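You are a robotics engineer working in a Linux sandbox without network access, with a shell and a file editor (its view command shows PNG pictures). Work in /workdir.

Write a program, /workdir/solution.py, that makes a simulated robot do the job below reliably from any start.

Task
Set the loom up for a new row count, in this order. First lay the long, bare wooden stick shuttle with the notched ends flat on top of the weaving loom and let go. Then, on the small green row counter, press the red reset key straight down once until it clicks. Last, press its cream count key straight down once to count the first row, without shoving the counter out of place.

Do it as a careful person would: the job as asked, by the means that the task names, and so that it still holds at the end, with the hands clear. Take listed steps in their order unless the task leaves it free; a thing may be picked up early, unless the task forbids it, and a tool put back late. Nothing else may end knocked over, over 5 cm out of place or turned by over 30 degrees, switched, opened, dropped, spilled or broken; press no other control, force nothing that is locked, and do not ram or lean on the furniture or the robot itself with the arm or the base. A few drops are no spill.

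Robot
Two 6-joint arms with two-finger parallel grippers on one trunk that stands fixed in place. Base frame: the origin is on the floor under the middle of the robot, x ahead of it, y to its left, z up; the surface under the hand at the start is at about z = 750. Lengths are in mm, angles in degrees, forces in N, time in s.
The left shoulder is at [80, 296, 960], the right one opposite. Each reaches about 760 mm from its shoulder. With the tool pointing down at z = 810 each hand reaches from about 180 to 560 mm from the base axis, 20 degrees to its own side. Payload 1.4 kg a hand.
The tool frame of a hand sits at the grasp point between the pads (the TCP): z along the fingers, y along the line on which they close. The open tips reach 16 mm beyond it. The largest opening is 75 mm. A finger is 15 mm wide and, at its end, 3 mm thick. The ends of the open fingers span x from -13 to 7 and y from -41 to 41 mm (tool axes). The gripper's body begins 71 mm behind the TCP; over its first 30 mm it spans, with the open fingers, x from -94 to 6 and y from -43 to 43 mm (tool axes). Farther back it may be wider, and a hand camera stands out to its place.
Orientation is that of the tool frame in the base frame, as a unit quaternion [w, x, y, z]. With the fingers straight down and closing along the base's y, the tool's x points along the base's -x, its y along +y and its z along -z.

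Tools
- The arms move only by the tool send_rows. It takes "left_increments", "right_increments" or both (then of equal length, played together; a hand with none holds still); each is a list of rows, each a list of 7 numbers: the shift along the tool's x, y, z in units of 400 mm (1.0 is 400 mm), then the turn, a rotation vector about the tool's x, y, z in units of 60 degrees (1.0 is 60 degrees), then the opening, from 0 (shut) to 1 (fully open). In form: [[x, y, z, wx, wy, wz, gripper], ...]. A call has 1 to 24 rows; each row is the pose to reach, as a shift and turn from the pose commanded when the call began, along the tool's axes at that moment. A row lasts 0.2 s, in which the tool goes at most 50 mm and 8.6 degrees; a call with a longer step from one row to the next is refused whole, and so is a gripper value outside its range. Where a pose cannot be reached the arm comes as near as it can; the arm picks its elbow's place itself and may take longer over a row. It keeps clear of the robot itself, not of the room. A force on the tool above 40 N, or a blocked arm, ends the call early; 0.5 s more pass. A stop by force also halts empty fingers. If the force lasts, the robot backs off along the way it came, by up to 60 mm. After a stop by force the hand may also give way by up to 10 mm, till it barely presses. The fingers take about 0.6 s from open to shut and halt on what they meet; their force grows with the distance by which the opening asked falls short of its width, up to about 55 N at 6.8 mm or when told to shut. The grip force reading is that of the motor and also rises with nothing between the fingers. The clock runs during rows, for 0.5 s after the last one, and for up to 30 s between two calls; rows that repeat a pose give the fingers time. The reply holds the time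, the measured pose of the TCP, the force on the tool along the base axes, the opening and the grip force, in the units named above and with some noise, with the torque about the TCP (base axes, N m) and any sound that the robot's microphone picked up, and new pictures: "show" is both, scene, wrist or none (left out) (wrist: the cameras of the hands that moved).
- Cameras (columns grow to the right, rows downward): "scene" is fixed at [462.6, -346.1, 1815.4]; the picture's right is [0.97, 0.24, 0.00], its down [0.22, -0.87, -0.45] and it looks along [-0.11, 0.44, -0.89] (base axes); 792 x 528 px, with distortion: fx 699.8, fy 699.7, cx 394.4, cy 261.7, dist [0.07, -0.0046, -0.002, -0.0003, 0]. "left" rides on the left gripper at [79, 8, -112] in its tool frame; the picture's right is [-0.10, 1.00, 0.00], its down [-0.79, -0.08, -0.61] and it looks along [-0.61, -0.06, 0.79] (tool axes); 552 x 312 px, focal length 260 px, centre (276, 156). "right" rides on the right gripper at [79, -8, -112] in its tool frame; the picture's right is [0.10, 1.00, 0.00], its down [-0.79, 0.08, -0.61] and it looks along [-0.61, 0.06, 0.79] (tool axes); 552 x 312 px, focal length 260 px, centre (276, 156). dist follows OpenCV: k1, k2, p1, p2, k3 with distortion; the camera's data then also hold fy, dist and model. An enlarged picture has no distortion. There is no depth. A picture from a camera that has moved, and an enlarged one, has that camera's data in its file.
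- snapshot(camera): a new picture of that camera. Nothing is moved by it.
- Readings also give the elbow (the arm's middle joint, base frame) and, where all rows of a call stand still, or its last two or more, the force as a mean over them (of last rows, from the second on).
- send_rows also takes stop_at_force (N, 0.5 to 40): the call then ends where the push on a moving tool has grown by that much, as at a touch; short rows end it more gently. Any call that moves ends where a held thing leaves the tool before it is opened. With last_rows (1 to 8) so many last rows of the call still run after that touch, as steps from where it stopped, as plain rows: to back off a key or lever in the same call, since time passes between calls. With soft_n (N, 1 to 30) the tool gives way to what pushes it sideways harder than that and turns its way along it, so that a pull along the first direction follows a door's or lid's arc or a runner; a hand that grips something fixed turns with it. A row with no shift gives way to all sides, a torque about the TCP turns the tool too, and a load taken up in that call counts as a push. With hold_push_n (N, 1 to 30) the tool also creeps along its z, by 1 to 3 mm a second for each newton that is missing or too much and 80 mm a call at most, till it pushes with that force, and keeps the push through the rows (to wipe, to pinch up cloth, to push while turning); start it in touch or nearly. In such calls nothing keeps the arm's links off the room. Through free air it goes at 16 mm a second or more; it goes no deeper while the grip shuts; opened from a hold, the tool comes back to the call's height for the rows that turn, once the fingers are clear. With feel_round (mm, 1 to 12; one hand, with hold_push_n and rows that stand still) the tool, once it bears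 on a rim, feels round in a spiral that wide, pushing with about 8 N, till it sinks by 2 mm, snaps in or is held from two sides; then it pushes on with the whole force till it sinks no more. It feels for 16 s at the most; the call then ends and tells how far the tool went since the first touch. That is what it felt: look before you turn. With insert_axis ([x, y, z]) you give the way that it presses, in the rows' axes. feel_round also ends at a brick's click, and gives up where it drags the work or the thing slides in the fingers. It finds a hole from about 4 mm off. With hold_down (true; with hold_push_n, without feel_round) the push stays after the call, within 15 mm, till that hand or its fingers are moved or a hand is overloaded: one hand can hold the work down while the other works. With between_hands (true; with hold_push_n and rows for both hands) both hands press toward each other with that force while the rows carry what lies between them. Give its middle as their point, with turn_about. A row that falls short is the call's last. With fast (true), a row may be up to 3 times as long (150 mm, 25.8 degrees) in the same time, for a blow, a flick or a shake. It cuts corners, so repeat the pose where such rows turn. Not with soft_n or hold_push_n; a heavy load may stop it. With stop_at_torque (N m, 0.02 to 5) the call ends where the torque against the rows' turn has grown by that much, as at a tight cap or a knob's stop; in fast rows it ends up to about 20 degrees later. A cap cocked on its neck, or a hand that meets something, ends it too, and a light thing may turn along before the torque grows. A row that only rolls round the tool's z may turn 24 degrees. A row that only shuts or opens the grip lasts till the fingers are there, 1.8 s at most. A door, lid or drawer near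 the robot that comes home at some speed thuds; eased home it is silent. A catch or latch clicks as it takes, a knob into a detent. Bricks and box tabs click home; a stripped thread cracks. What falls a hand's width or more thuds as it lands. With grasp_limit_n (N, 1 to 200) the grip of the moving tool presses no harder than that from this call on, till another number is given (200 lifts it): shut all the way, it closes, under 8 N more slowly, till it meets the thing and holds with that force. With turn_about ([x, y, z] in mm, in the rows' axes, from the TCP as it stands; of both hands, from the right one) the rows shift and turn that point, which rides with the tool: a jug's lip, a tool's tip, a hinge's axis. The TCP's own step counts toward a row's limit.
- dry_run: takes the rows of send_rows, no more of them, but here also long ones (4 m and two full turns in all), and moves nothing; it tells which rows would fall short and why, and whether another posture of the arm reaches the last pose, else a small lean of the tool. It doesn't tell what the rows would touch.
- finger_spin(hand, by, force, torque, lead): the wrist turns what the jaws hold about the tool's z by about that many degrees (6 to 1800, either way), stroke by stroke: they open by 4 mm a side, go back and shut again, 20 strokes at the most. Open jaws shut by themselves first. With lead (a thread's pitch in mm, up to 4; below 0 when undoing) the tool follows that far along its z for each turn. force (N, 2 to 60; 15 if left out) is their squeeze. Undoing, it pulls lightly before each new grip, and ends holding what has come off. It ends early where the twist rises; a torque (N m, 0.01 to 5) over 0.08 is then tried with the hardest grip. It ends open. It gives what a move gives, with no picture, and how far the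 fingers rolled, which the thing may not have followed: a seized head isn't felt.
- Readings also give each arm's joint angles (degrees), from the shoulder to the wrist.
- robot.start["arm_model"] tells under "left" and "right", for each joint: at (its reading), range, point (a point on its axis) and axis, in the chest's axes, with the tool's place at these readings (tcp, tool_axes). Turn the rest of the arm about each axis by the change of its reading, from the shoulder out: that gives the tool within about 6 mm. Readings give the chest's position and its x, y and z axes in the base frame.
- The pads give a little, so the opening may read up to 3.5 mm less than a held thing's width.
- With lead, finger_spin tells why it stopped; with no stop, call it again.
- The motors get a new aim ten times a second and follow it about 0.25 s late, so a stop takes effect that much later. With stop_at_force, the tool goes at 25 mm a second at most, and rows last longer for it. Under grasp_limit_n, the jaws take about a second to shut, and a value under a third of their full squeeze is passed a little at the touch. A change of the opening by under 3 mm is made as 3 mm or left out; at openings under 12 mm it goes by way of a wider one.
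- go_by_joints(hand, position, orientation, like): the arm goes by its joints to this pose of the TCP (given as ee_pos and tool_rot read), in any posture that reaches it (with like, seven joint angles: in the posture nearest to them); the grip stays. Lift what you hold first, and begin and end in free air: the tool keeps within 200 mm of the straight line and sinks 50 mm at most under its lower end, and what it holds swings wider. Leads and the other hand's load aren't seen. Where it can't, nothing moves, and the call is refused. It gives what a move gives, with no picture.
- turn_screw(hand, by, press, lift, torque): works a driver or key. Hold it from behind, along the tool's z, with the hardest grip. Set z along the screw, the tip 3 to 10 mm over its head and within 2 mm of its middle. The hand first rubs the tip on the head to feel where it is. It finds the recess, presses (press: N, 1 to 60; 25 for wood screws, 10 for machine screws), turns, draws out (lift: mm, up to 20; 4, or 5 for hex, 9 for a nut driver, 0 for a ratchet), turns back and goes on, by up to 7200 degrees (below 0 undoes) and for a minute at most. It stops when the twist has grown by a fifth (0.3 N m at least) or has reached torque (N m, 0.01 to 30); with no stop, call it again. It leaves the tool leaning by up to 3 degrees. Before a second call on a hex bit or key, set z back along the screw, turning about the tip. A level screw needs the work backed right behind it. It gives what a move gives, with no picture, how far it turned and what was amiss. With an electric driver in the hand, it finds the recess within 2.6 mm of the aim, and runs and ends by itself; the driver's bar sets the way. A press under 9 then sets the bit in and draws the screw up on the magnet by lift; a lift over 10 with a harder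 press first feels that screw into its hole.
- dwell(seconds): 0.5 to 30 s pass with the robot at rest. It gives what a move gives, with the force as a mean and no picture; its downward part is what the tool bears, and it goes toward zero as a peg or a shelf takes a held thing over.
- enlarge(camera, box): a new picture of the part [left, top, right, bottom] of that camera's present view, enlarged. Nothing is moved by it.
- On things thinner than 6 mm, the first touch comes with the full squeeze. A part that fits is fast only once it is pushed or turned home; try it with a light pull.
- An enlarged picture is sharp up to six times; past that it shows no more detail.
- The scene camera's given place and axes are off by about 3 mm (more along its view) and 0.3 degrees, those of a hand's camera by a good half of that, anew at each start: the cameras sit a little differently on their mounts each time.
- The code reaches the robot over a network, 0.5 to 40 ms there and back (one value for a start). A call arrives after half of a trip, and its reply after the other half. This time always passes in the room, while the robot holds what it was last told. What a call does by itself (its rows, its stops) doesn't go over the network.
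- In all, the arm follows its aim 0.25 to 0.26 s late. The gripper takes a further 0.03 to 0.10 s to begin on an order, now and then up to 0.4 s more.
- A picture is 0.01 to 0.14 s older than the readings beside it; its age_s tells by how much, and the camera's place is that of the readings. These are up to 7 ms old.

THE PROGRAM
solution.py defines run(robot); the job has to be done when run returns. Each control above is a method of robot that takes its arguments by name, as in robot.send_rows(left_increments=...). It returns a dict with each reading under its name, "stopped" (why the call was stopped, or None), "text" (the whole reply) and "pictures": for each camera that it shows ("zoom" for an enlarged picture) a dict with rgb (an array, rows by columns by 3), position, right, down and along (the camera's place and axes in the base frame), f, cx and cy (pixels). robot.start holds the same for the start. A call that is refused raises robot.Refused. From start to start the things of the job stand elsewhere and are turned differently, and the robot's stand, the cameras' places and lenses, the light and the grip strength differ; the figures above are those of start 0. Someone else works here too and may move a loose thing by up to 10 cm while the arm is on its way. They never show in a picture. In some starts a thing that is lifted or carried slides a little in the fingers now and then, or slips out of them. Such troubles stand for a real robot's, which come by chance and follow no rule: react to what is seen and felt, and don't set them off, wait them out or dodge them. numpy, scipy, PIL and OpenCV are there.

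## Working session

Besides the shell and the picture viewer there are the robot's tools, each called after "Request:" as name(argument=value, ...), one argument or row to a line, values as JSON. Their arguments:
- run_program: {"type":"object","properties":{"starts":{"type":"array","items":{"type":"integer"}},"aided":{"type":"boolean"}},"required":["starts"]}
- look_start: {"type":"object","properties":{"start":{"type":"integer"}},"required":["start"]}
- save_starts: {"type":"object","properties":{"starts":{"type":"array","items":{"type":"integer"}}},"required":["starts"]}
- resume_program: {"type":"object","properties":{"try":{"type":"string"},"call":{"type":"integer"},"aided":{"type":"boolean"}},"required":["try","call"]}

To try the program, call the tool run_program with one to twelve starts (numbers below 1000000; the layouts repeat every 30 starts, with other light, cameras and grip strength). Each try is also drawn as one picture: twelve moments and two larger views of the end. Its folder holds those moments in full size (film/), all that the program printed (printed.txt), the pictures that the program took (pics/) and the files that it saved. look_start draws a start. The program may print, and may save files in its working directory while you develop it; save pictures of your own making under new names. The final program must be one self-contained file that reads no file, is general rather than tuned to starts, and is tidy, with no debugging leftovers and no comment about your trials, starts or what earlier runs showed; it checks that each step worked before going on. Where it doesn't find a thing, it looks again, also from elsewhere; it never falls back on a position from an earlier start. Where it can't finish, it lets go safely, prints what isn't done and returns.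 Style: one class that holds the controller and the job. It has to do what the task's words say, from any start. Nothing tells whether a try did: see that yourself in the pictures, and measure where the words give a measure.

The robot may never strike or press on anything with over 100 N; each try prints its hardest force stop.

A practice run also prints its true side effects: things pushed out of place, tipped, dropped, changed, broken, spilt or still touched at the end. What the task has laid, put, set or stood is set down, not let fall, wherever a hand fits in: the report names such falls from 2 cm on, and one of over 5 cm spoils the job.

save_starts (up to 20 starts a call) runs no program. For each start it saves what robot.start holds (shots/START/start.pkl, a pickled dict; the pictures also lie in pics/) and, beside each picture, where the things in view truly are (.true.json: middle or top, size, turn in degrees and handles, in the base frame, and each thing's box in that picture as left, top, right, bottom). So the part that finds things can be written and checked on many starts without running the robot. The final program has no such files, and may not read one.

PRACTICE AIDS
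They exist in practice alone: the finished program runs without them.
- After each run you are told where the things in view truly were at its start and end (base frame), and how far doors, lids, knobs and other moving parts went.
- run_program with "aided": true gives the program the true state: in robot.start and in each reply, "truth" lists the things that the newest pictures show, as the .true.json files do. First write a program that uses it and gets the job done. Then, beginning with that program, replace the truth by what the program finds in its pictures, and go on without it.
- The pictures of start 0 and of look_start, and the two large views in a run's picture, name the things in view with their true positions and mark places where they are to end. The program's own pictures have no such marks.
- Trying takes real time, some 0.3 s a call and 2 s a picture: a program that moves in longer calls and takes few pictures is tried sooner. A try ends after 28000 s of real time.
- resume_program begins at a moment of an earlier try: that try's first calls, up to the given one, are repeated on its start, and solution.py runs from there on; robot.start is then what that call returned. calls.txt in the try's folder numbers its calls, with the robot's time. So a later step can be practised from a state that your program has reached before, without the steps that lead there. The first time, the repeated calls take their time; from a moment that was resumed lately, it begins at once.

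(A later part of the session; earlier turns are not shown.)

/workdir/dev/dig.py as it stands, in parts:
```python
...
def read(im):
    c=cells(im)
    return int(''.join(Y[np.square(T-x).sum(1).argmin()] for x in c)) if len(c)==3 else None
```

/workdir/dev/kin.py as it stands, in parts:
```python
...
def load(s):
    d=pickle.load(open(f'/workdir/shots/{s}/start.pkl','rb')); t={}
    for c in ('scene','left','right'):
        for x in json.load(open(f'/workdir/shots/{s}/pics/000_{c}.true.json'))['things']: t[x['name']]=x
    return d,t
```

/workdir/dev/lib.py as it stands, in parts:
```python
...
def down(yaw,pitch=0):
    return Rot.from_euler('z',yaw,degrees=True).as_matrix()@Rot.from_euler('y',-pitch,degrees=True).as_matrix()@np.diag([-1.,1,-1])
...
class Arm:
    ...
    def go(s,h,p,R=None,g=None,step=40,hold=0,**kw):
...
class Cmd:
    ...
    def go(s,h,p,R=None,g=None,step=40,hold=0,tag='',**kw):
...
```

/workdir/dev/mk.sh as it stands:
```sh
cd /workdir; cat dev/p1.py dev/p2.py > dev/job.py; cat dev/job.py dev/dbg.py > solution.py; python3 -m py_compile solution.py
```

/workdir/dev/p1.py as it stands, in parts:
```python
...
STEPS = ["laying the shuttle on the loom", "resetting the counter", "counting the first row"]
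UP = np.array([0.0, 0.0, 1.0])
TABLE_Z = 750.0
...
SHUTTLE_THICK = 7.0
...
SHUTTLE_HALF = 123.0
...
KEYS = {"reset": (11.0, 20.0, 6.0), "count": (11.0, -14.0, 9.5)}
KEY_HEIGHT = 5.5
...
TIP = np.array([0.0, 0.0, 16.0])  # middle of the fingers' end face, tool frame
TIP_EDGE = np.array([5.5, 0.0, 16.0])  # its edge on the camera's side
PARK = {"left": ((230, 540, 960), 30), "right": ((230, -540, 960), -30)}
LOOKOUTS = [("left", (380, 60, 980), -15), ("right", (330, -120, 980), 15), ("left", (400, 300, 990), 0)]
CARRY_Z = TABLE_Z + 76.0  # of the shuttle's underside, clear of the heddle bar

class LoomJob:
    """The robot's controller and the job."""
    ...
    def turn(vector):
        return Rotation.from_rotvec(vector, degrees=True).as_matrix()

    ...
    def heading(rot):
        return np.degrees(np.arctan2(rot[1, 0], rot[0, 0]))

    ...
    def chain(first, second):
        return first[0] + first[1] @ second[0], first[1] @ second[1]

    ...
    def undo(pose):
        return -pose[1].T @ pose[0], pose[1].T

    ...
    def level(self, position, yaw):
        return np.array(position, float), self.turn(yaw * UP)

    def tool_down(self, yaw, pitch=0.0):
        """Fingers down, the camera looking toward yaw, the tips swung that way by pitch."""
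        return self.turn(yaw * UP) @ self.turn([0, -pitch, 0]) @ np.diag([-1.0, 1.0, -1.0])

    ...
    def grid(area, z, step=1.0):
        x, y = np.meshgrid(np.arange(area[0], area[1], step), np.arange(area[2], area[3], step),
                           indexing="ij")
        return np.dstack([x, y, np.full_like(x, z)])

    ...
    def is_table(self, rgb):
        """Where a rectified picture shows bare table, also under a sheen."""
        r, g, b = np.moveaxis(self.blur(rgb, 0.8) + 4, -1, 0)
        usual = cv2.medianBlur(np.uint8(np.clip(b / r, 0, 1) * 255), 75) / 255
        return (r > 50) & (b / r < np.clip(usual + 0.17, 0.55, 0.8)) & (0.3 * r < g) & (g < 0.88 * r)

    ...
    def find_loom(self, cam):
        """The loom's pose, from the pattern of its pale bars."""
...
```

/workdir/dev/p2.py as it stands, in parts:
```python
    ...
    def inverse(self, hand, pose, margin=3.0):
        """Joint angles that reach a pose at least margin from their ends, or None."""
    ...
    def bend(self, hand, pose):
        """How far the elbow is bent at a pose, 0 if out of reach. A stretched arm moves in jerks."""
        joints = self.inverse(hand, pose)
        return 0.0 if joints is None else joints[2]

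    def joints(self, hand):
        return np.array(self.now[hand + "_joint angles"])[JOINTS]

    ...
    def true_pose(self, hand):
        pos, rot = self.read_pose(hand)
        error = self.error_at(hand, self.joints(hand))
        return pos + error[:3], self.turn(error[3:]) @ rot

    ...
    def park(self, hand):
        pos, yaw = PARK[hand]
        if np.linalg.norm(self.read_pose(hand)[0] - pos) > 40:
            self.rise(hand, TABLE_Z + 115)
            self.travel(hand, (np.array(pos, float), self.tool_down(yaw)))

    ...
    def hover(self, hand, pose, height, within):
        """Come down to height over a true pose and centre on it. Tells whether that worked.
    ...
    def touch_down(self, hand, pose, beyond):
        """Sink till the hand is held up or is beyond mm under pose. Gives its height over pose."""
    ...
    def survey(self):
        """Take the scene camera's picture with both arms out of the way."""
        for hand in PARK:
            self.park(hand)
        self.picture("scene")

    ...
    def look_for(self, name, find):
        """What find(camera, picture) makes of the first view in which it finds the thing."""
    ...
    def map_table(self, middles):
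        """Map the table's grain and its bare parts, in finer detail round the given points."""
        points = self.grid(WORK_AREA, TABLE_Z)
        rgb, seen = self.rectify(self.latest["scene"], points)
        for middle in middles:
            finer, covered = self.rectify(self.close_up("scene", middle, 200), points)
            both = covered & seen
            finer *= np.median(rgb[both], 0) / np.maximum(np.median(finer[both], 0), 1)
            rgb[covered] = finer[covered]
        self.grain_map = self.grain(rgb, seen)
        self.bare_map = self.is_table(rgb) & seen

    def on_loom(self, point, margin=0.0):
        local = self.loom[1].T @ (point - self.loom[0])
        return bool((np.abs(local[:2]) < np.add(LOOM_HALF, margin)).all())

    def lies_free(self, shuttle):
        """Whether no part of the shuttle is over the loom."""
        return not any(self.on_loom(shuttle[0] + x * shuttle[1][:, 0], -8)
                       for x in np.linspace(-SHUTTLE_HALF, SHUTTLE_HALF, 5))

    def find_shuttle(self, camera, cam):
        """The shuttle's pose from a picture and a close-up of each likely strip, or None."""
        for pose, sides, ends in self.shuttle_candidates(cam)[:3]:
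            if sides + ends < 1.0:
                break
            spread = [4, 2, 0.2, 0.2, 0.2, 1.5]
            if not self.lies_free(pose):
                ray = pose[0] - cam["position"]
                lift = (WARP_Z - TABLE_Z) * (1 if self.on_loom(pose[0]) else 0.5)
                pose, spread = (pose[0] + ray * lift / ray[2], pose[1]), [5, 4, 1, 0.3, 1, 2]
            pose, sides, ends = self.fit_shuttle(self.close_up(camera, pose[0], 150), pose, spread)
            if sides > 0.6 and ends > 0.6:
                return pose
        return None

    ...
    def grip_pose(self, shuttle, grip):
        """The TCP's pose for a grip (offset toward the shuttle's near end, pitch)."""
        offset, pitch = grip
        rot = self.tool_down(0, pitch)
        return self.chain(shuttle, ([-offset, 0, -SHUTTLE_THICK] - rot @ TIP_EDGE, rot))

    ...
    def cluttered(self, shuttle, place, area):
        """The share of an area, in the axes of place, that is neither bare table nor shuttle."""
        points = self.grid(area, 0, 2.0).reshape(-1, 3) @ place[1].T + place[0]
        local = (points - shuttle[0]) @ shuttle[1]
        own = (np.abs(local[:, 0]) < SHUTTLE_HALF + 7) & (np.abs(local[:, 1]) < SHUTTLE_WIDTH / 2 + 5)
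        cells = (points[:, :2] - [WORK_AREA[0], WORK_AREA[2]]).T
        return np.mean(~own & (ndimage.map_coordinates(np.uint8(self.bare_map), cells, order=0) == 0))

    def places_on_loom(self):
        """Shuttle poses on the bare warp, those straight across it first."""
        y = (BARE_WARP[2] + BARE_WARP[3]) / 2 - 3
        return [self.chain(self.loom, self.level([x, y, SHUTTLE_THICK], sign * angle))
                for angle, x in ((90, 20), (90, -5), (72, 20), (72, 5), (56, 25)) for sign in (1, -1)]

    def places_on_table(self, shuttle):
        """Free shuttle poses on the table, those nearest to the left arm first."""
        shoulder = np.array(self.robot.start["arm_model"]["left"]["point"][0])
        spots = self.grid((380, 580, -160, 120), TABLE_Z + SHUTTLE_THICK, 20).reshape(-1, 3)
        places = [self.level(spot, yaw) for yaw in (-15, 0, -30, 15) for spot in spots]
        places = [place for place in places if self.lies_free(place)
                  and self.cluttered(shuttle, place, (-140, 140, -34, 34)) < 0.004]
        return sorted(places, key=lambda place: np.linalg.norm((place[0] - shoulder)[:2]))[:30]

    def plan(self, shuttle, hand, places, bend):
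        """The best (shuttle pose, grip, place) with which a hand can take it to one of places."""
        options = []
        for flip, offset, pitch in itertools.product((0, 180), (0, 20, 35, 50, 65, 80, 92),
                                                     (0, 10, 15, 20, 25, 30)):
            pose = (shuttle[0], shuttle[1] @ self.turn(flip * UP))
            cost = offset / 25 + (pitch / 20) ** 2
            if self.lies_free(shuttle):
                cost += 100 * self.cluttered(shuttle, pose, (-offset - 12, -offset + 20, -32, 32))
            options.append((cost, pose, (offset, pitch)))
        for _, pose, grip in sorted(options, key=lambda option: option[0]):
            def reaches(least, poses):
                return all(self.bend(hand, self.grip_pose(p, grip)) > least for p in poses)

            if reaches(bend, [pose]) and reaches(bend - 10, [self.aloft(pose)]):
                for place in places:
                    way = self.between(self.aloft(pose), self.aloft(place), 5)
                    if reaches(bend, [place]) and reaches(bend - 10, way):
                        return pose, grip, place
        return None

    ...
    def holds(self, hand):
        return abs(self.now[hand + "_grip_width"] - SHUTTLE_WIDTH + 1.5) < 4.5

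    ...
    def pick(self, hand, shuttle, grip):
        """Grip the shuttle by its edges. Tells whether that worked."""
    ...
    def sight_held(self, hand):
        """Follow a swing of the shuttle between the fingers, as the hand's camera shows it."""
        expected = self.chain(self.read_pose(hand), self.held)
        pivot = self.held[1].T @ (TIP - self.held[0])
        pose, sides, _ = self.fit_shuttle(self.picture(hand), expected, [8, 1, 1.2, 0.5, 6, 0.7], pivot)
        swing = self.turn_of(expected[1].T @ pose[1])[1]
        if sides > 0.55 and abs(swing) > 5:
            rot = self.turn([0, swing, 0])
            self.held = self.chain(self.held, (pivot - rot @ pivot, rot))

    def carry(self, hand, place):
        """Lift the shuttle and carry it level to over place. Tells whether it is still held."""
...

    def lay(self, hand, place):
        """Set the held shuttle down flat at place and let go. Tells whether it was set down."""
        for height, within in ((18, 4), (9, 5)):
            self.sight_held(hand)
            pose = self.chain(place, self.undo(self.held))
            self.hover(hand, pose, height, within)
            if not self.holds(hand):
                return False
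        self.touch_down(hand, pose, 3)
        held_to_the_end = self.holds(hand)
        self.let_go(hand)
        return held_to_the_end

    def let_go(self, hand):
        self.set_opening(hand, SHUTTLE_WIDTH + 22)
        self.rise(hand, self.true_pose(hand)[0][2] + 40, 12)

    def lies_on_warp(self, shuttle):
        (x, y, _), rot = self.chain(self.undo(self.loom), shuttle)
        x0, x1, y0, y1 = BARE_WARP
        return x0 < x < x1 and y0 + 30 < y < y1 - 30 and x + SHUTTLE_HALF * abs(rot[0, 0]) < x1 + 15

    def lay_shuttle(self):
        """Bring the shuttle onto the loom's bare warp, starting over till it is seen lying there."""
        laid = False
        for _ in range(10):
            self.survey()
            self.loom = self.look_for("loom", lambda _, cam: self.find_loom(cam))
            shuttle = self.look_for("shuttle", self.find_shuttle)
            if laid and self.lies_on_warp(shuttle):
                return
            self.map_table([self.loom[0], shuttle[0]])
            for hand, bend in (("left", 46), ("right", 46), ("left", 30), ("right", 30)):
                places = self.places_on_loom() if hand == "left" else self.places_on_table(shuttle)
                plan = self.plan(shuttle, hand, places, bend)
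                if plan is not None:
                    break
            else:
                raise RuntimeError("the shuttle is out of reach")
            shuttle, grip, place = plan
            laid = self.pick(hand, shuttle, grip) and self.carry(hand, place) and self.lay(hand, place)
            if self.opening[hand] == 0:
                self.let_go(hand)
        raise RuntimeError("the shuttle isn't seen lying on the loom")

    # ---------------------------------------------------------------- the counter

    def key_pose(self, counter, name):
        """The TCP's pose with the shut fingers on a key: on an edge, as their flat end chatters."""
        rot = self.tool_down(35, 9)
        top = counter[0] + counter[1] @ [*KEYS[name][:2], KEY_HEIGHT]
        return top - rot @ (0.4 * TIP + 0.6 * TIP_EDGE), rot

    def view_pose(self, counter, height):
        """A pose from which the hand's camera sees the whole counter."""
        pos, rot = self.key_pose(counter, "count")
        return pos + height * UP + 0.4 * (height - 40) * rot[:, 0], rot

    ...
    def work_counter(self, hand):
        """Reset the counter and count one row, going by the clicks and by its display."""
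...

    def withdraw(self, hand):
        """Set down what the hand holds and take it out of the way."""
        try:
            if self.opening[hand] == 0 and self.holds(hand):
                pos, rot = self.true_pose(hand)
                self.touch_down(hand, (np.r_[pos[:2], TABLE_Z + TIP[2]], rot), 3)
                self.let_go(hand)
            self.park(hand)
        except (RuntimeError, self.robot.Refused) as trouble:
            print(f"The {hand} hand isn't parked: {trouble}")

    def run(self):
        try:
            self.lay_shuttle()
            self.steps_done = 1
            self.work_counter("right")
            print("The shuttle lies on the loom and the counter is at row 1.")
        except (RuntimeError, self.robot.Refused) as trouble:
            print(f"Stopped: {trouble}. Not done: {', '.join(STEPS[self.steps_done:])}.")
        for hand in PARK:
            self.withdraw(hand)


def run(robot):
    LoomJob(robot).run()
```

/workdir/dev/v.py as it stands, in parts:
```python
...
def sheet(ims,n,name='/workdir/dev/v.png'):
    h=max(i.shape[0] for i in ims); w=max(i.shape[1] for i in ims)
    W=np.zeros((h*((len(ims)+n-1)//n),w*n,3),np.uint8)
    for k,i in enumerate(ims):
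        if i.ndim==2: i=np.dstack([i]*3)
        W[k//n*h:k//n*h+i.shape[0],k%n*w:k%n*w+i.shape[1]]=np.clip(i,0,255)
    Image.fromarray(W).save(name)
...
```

View /workdir/dev/v.png

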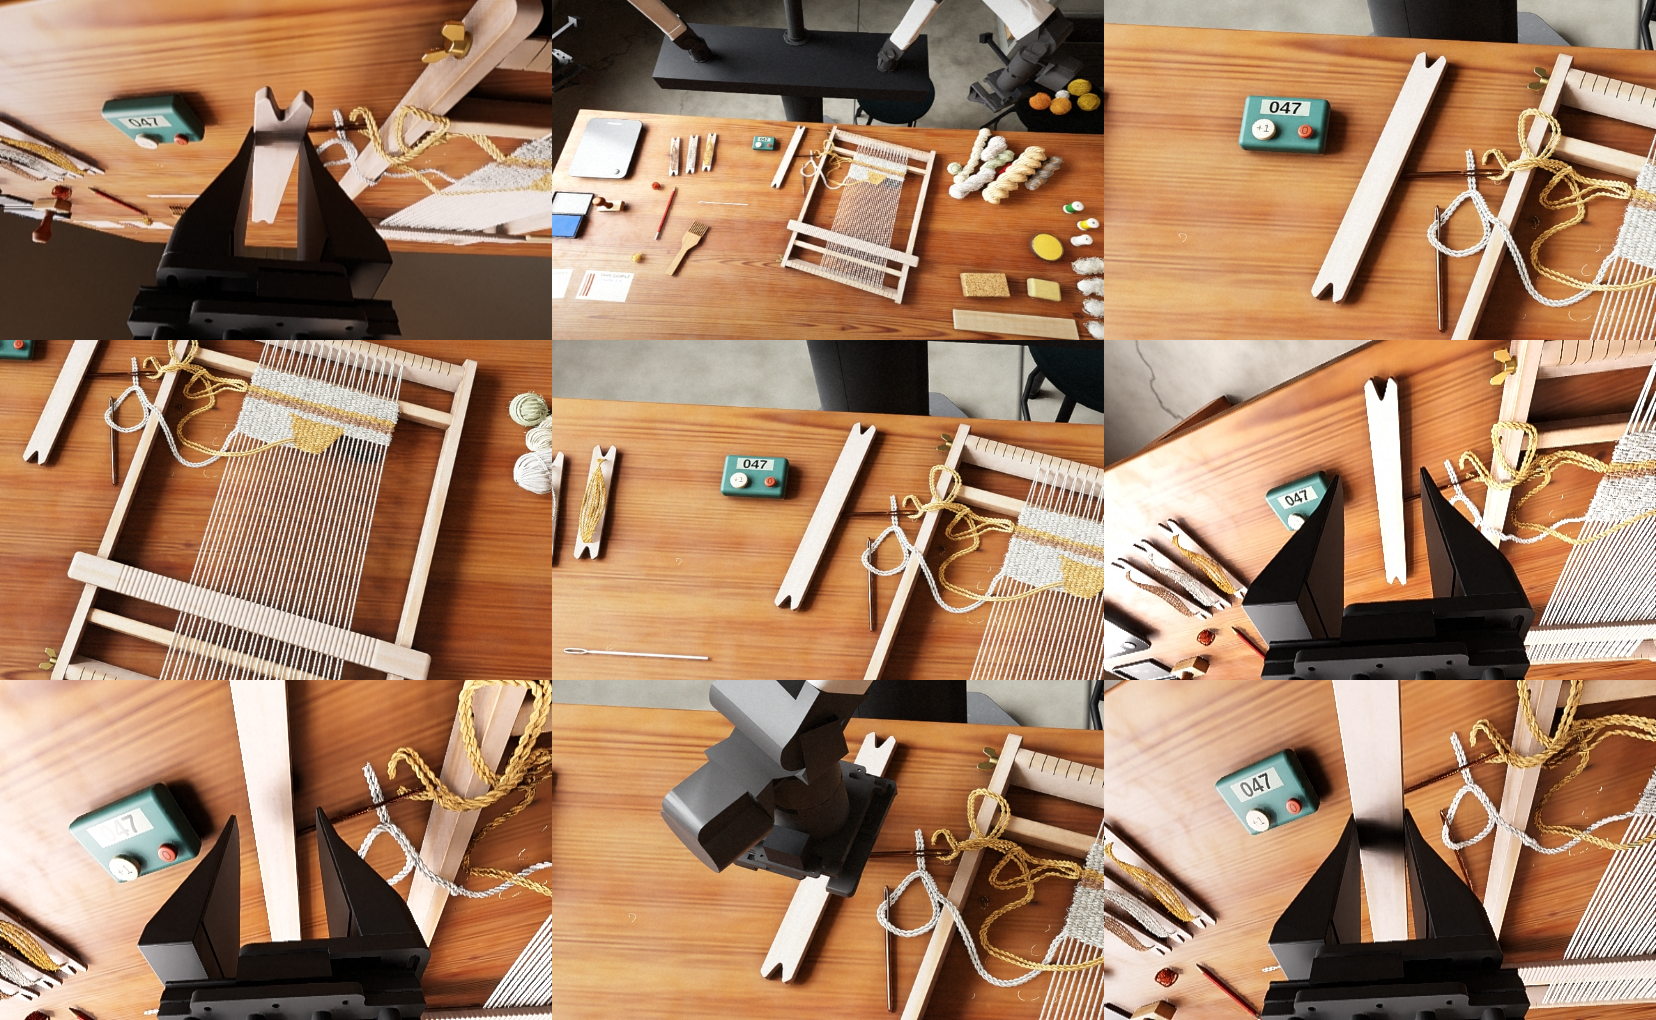

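```bash
cd /workdir/dev && python3 - <<'E'
s=open('p1.py').read()
s=s.replace('''PARK = {''','''CAMERA = np.array([79.0, 0.0, -112.0])
TRUNK_X = 185.0  # a hand's camera has to stay ahead of this
PARK = {''')
s=s.replace('''CARRY_Z = ''','''# Ways to take the shuttle, the best first: hand, least bend of the elbow, most pitch of the hand.
REACHES = [("left", 46, 30), ("left", 34, 30), ("right", 46, 30), ("right", 30, 30),
           ("right", 20, 40), ("left", 20, 40)]
CARRY_Z = ''')
open('p1.py','w').write(s)
s=open('p2.py').read()
def rep(a,b,new):
    global s
    i=s.index(a); k=s.index(b,i); s=s[:i]+new+s[k:]
s=s.replace('''        joints = self.inverse(hand, pose)
        return 0.0 if joints is None else joints[2]
''','''        joints = self.inverse(hand, pose) if self.clears_trunk(pose) else None
        return 0.0 if joints is None else joints[2]

    @staticmethod
    def clears_trunk(pose):
        return (pose[0] + pose[1] @ CAMERA)[0] > TRUNK_X
''')
s=s.replace('''        self.bare_map = self.is_table(rgb) & seen
''','''        red = np.uint8(np.clip(rgb[..., 0], 0, 255))
        self.bare_map = self.is_table(rgb) & seen & (red > 0.72 * cv2.medianBlur(red, 15))
''')
rep('''    def lies_free(''','''    def find_shuttle''','''    def lies_free(self, shuttle, margin=-8.0):
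        """Whether no part of the shuttle is over the loom or within margin of it."""
        return not any(self.on_loom(shuttle[0] + x * shuttle[1][:, 0], margin)
                       for x in np.linspace(-SHUTTLE_HALF, SHUTTLE_HALF, 5))

''')
rep('''    def places_on_table(''','''        for _, pose, grip in sorted(''','''    def places_on_table(self, shuttle):
        """Clear places on the table within the left hand's easy reach, the nearest first."""
        spots = self.grid((400, 620, -160, 80), TABLE_Z + SHUTTLE_THICK, 20).reshape(-1, 3)
        spots = sorted(spots, key=lambda spot: np.linalg.norm(spot - shuttle[0]))
        places = (self.level(spot, yaw) for spot in spots for yaw in (-10, 0, -20))
        clear = (place for place in places if self.lies_free(place, 60)
                 and self.cluttered(shuttle, place, (-142, 142, -36, 36)) < 0.003
                 and self.bend("left", self.grip_pose(place, (35, 25))) > 50)
        return list(itertools.islice(clear, 12))

    def plan(self, shuttle, hand, places, bend, most_pitch):
        """The best (shuttle pose, grip, place) with which a hand can take it to one of places."""
        options = []
        for flip, offset, pitch in itertools.product((0, 180), (0, 20, 35, 50, 65, 80, 95),
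                                                     range(10, most_pitch + 1, 5)):
            pose = (shuttle[0], shuttle[1] @ self.turn(flip * UP))
            cost = offset / 25 + (pitch / 20) ** 2
            if self.lies_free(shuttle):
                cost += 100 * self.cluttered(shuttle, pose, (-offset - 12, -offset + 20, -32, 32))
            options.append((cost, pose, (offset, pitch)))
''')
s=s.replace("abs(swing) > 5","abs(swing) > 6")
rep('''    def lay(self''','''    def let_go''','''    def lay(self, hand, place):
        """Set the held shuttle down flat at place and let go. Tells whether it was set down."""
        for height, within in ((18, 4), (9, 5)):
            self.sight_held(hand)
            pose = self.chain(place, self.undo(self.held))
            self.hover(hand, pose, height, within)
            if not self.holds(hand):
                return False
        if self.touch_down(hand, pose, 6) > 12 or not self.holds(hand):
            return False
        self.let_go(hand)
        return True

''')
rep('''    def lay_shuttle(self)''','''    # ---------------------------------------------------------------- the counter''','''    def move_shuttle(self, shuttle, passed_over):
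        """Take the shuttle to the loom or, by the right hand, into the left one's reach.

        The first passed_over places aren't used. Tells whether it was set down on the loom.
        """
        for hand, bend, most_pitch in REACHES:
            places = self.places_on_loom() if hand == "left" else self.places_on_table(shuttle)
            plan = self.plan(shuttle, hand, places[passed_over:] or places, bend, most_pitch)
            if plan is not None:
                break
        else:
            raise RuntimeError("the shuttle is out of reach")
        shuttle, grip, place = plan
        if self.pick(hand, shuttle, grip) and self.carry(hand, place) and self.lay(hand, place):
            return hand == "left"
        if self.opening[hand] == 0 and self.holds(hand) and self.carry(hand, shuttle):
            self.lay(hand, shuttle)
        self.withdraw(hand)
        return False

    def lay_shuttle(self):
        """Bring the shuttle onto the loom's bare warp, starting over till it is seen lying there."""
        laid = False
        for attempt in range(12):
            self.survey()
            self.loom = self.look_for("loom", lambda _, cam: self.find_loom(cam))
            shuttle = self.look_for("shuttle", self.find_shuttle)
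            if self.lies_on_warp(shuttle) and (laid or attempt > 7):
                return
            self.map_table([self.loom[0], shuttle[0]])
            laid = self.move_shuttle(shuttle, attempt // 4 * 2)
        raise RuntimeError("the shuttle isn't seen lying on the loom")

''')
rep('''        rot = self.tool_down(35, 9)''','''    def view_pose''','''        top = counter[0] + counter[1] @ [*KEYS[name][:2], KEY_HEIGHT]
        rots = [self.tool_down(yaw, 9) for yaw in (35, 50, 65, 80)]
        rot = next((rot for rot in rots if self.clears_trunk((self.counter_spot, rot))), rots[-1])
        return top - rot @ (0.4 * TIP + 0.6 * TIP_EDGE), rot

'''.replace('''        rots = [self.tool_down(yaw, 9) for yaw in (35, 50, 65, 80)]
        rot = next((rot for rot in rots if self.clears_trunk((self.counter_spot, rot))), rots[-1])
''','''        rot = self.tool_down(np.interp(counter[0][0], [190, 270], [80, 35]), 9)
'''))
s=s.replace('''        """The TCP's pose with the shut fingers on a key: on an edge, as their flat end chatters."""''','''        """The TCP's pose with the shut fingers on a key, turned so that the camera clears the trunk.

        They bear on it with an edge, since their flat end makes the key chatter.
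        """''')
rep('''    def withdraw(''','''

def run(robot)''','''    def withdraw(self, hand):
        """Set down what the hand holds and take it out of the way."""
        if self.opening[hand] == 0 and self.holds(hand):
            pos, rot = self.true_pose(hand)
            self.touch_down(hand, (np.r_[pos[:2], TABLE_Z + TIP[2]], rot), 3)
            self.let_go(hand)
        self.park(hand)

    def run(self):
        try:
            self.lay_shuttle()
            self.steps_done = 1
            self.work_counter("right")
            print("The shuttle lies on the loom and the counter is at row 1.")
        except (RuntimeError, self.robot.Refused) as trouble:
            print(f"Stopped: {trouble}. Not done: {', '.join(STEPS[self.steps_done:])}.")
        for hand in PARK:
            try:
                self.withdraw(hand)
            except (RuntimeError, self.robot.Refused) as trouble:
                print(f"The {hand} hand isn't parked: {trouble}.")
''')
open('p2.py','w').write(s)
E
sh mk.sh; cat > t7.py <<'E'
from v import *
from job import *
import time
class Rb: pass
ims=[]
for run in ('016_start52','016_start21','016_start28','016_start46','016_start33','016_start44'):
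    L=pickle.load(open(f'/workdir/runs/{run}/log.pkl','rb')); P=[list(r['pictures'].values())[0] for r in L[1:] if r.get('pictures')]
    rb=Rb(); rb.start=L[0]; j=LoomJob(rb); it=iter(P[1:4]); j.latest['scene']=P[0]; j.close_up=lambda *a: next(it)
    j.loom=j.find_loom(P[0]); sh=j.find_shuttle('scene',P[0]); j.map_table([0,0])
    t=time.time(); pl=j.places_on_table(sh); print(run,sh[0].round(),[(p[0][:2].tolist(),round(j.heading(p[1]))) for p in pl[:3]],len(pl),time.time()-t)
    ims.append(np.uint8(j.bare_map)[80:680,250:750]*255)
sheet(ims,3)
E
python3 t7.py
```

```text
016_start52 [633. -54. 757.] [([560.0, -20.0], -10), ([540.0, -60.0], -20), ([540.0, -40.0], -10)] 12 0.6083135604858398
016_start21 [592. -41. 757.] [([540.0, -40.0], -10), ([540.0, -40.0], -20), ([540.0, -60.0], -20)] 12 0.8823082447052002
016_start28 [446. -86. 757.] [([460.0, -20.0], -10), ([460.0, -20.0], 0), ([480.0, -20.0], -10)] 12 0.23025083541870117
016_start46 [427. -37. 757.] [([420.0, -40.0], -10), ([420.0, -40.0], 0), ([420.0, -40.0], -20)] 12 0.09503388404846191
016_start33 [613. -46. 757.] [([540.0, -40.0], -10), ([540.0, -40.0], -20), ([540.0, -60.0], -20)] 12 0.8881750106811523
016_start44 [499. -35. 757.] [([520.0, -40.0], -10), ([520.0, -40.0], 0), ([520.0, -40.0], -20)] 12 0.1574411392211914
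```

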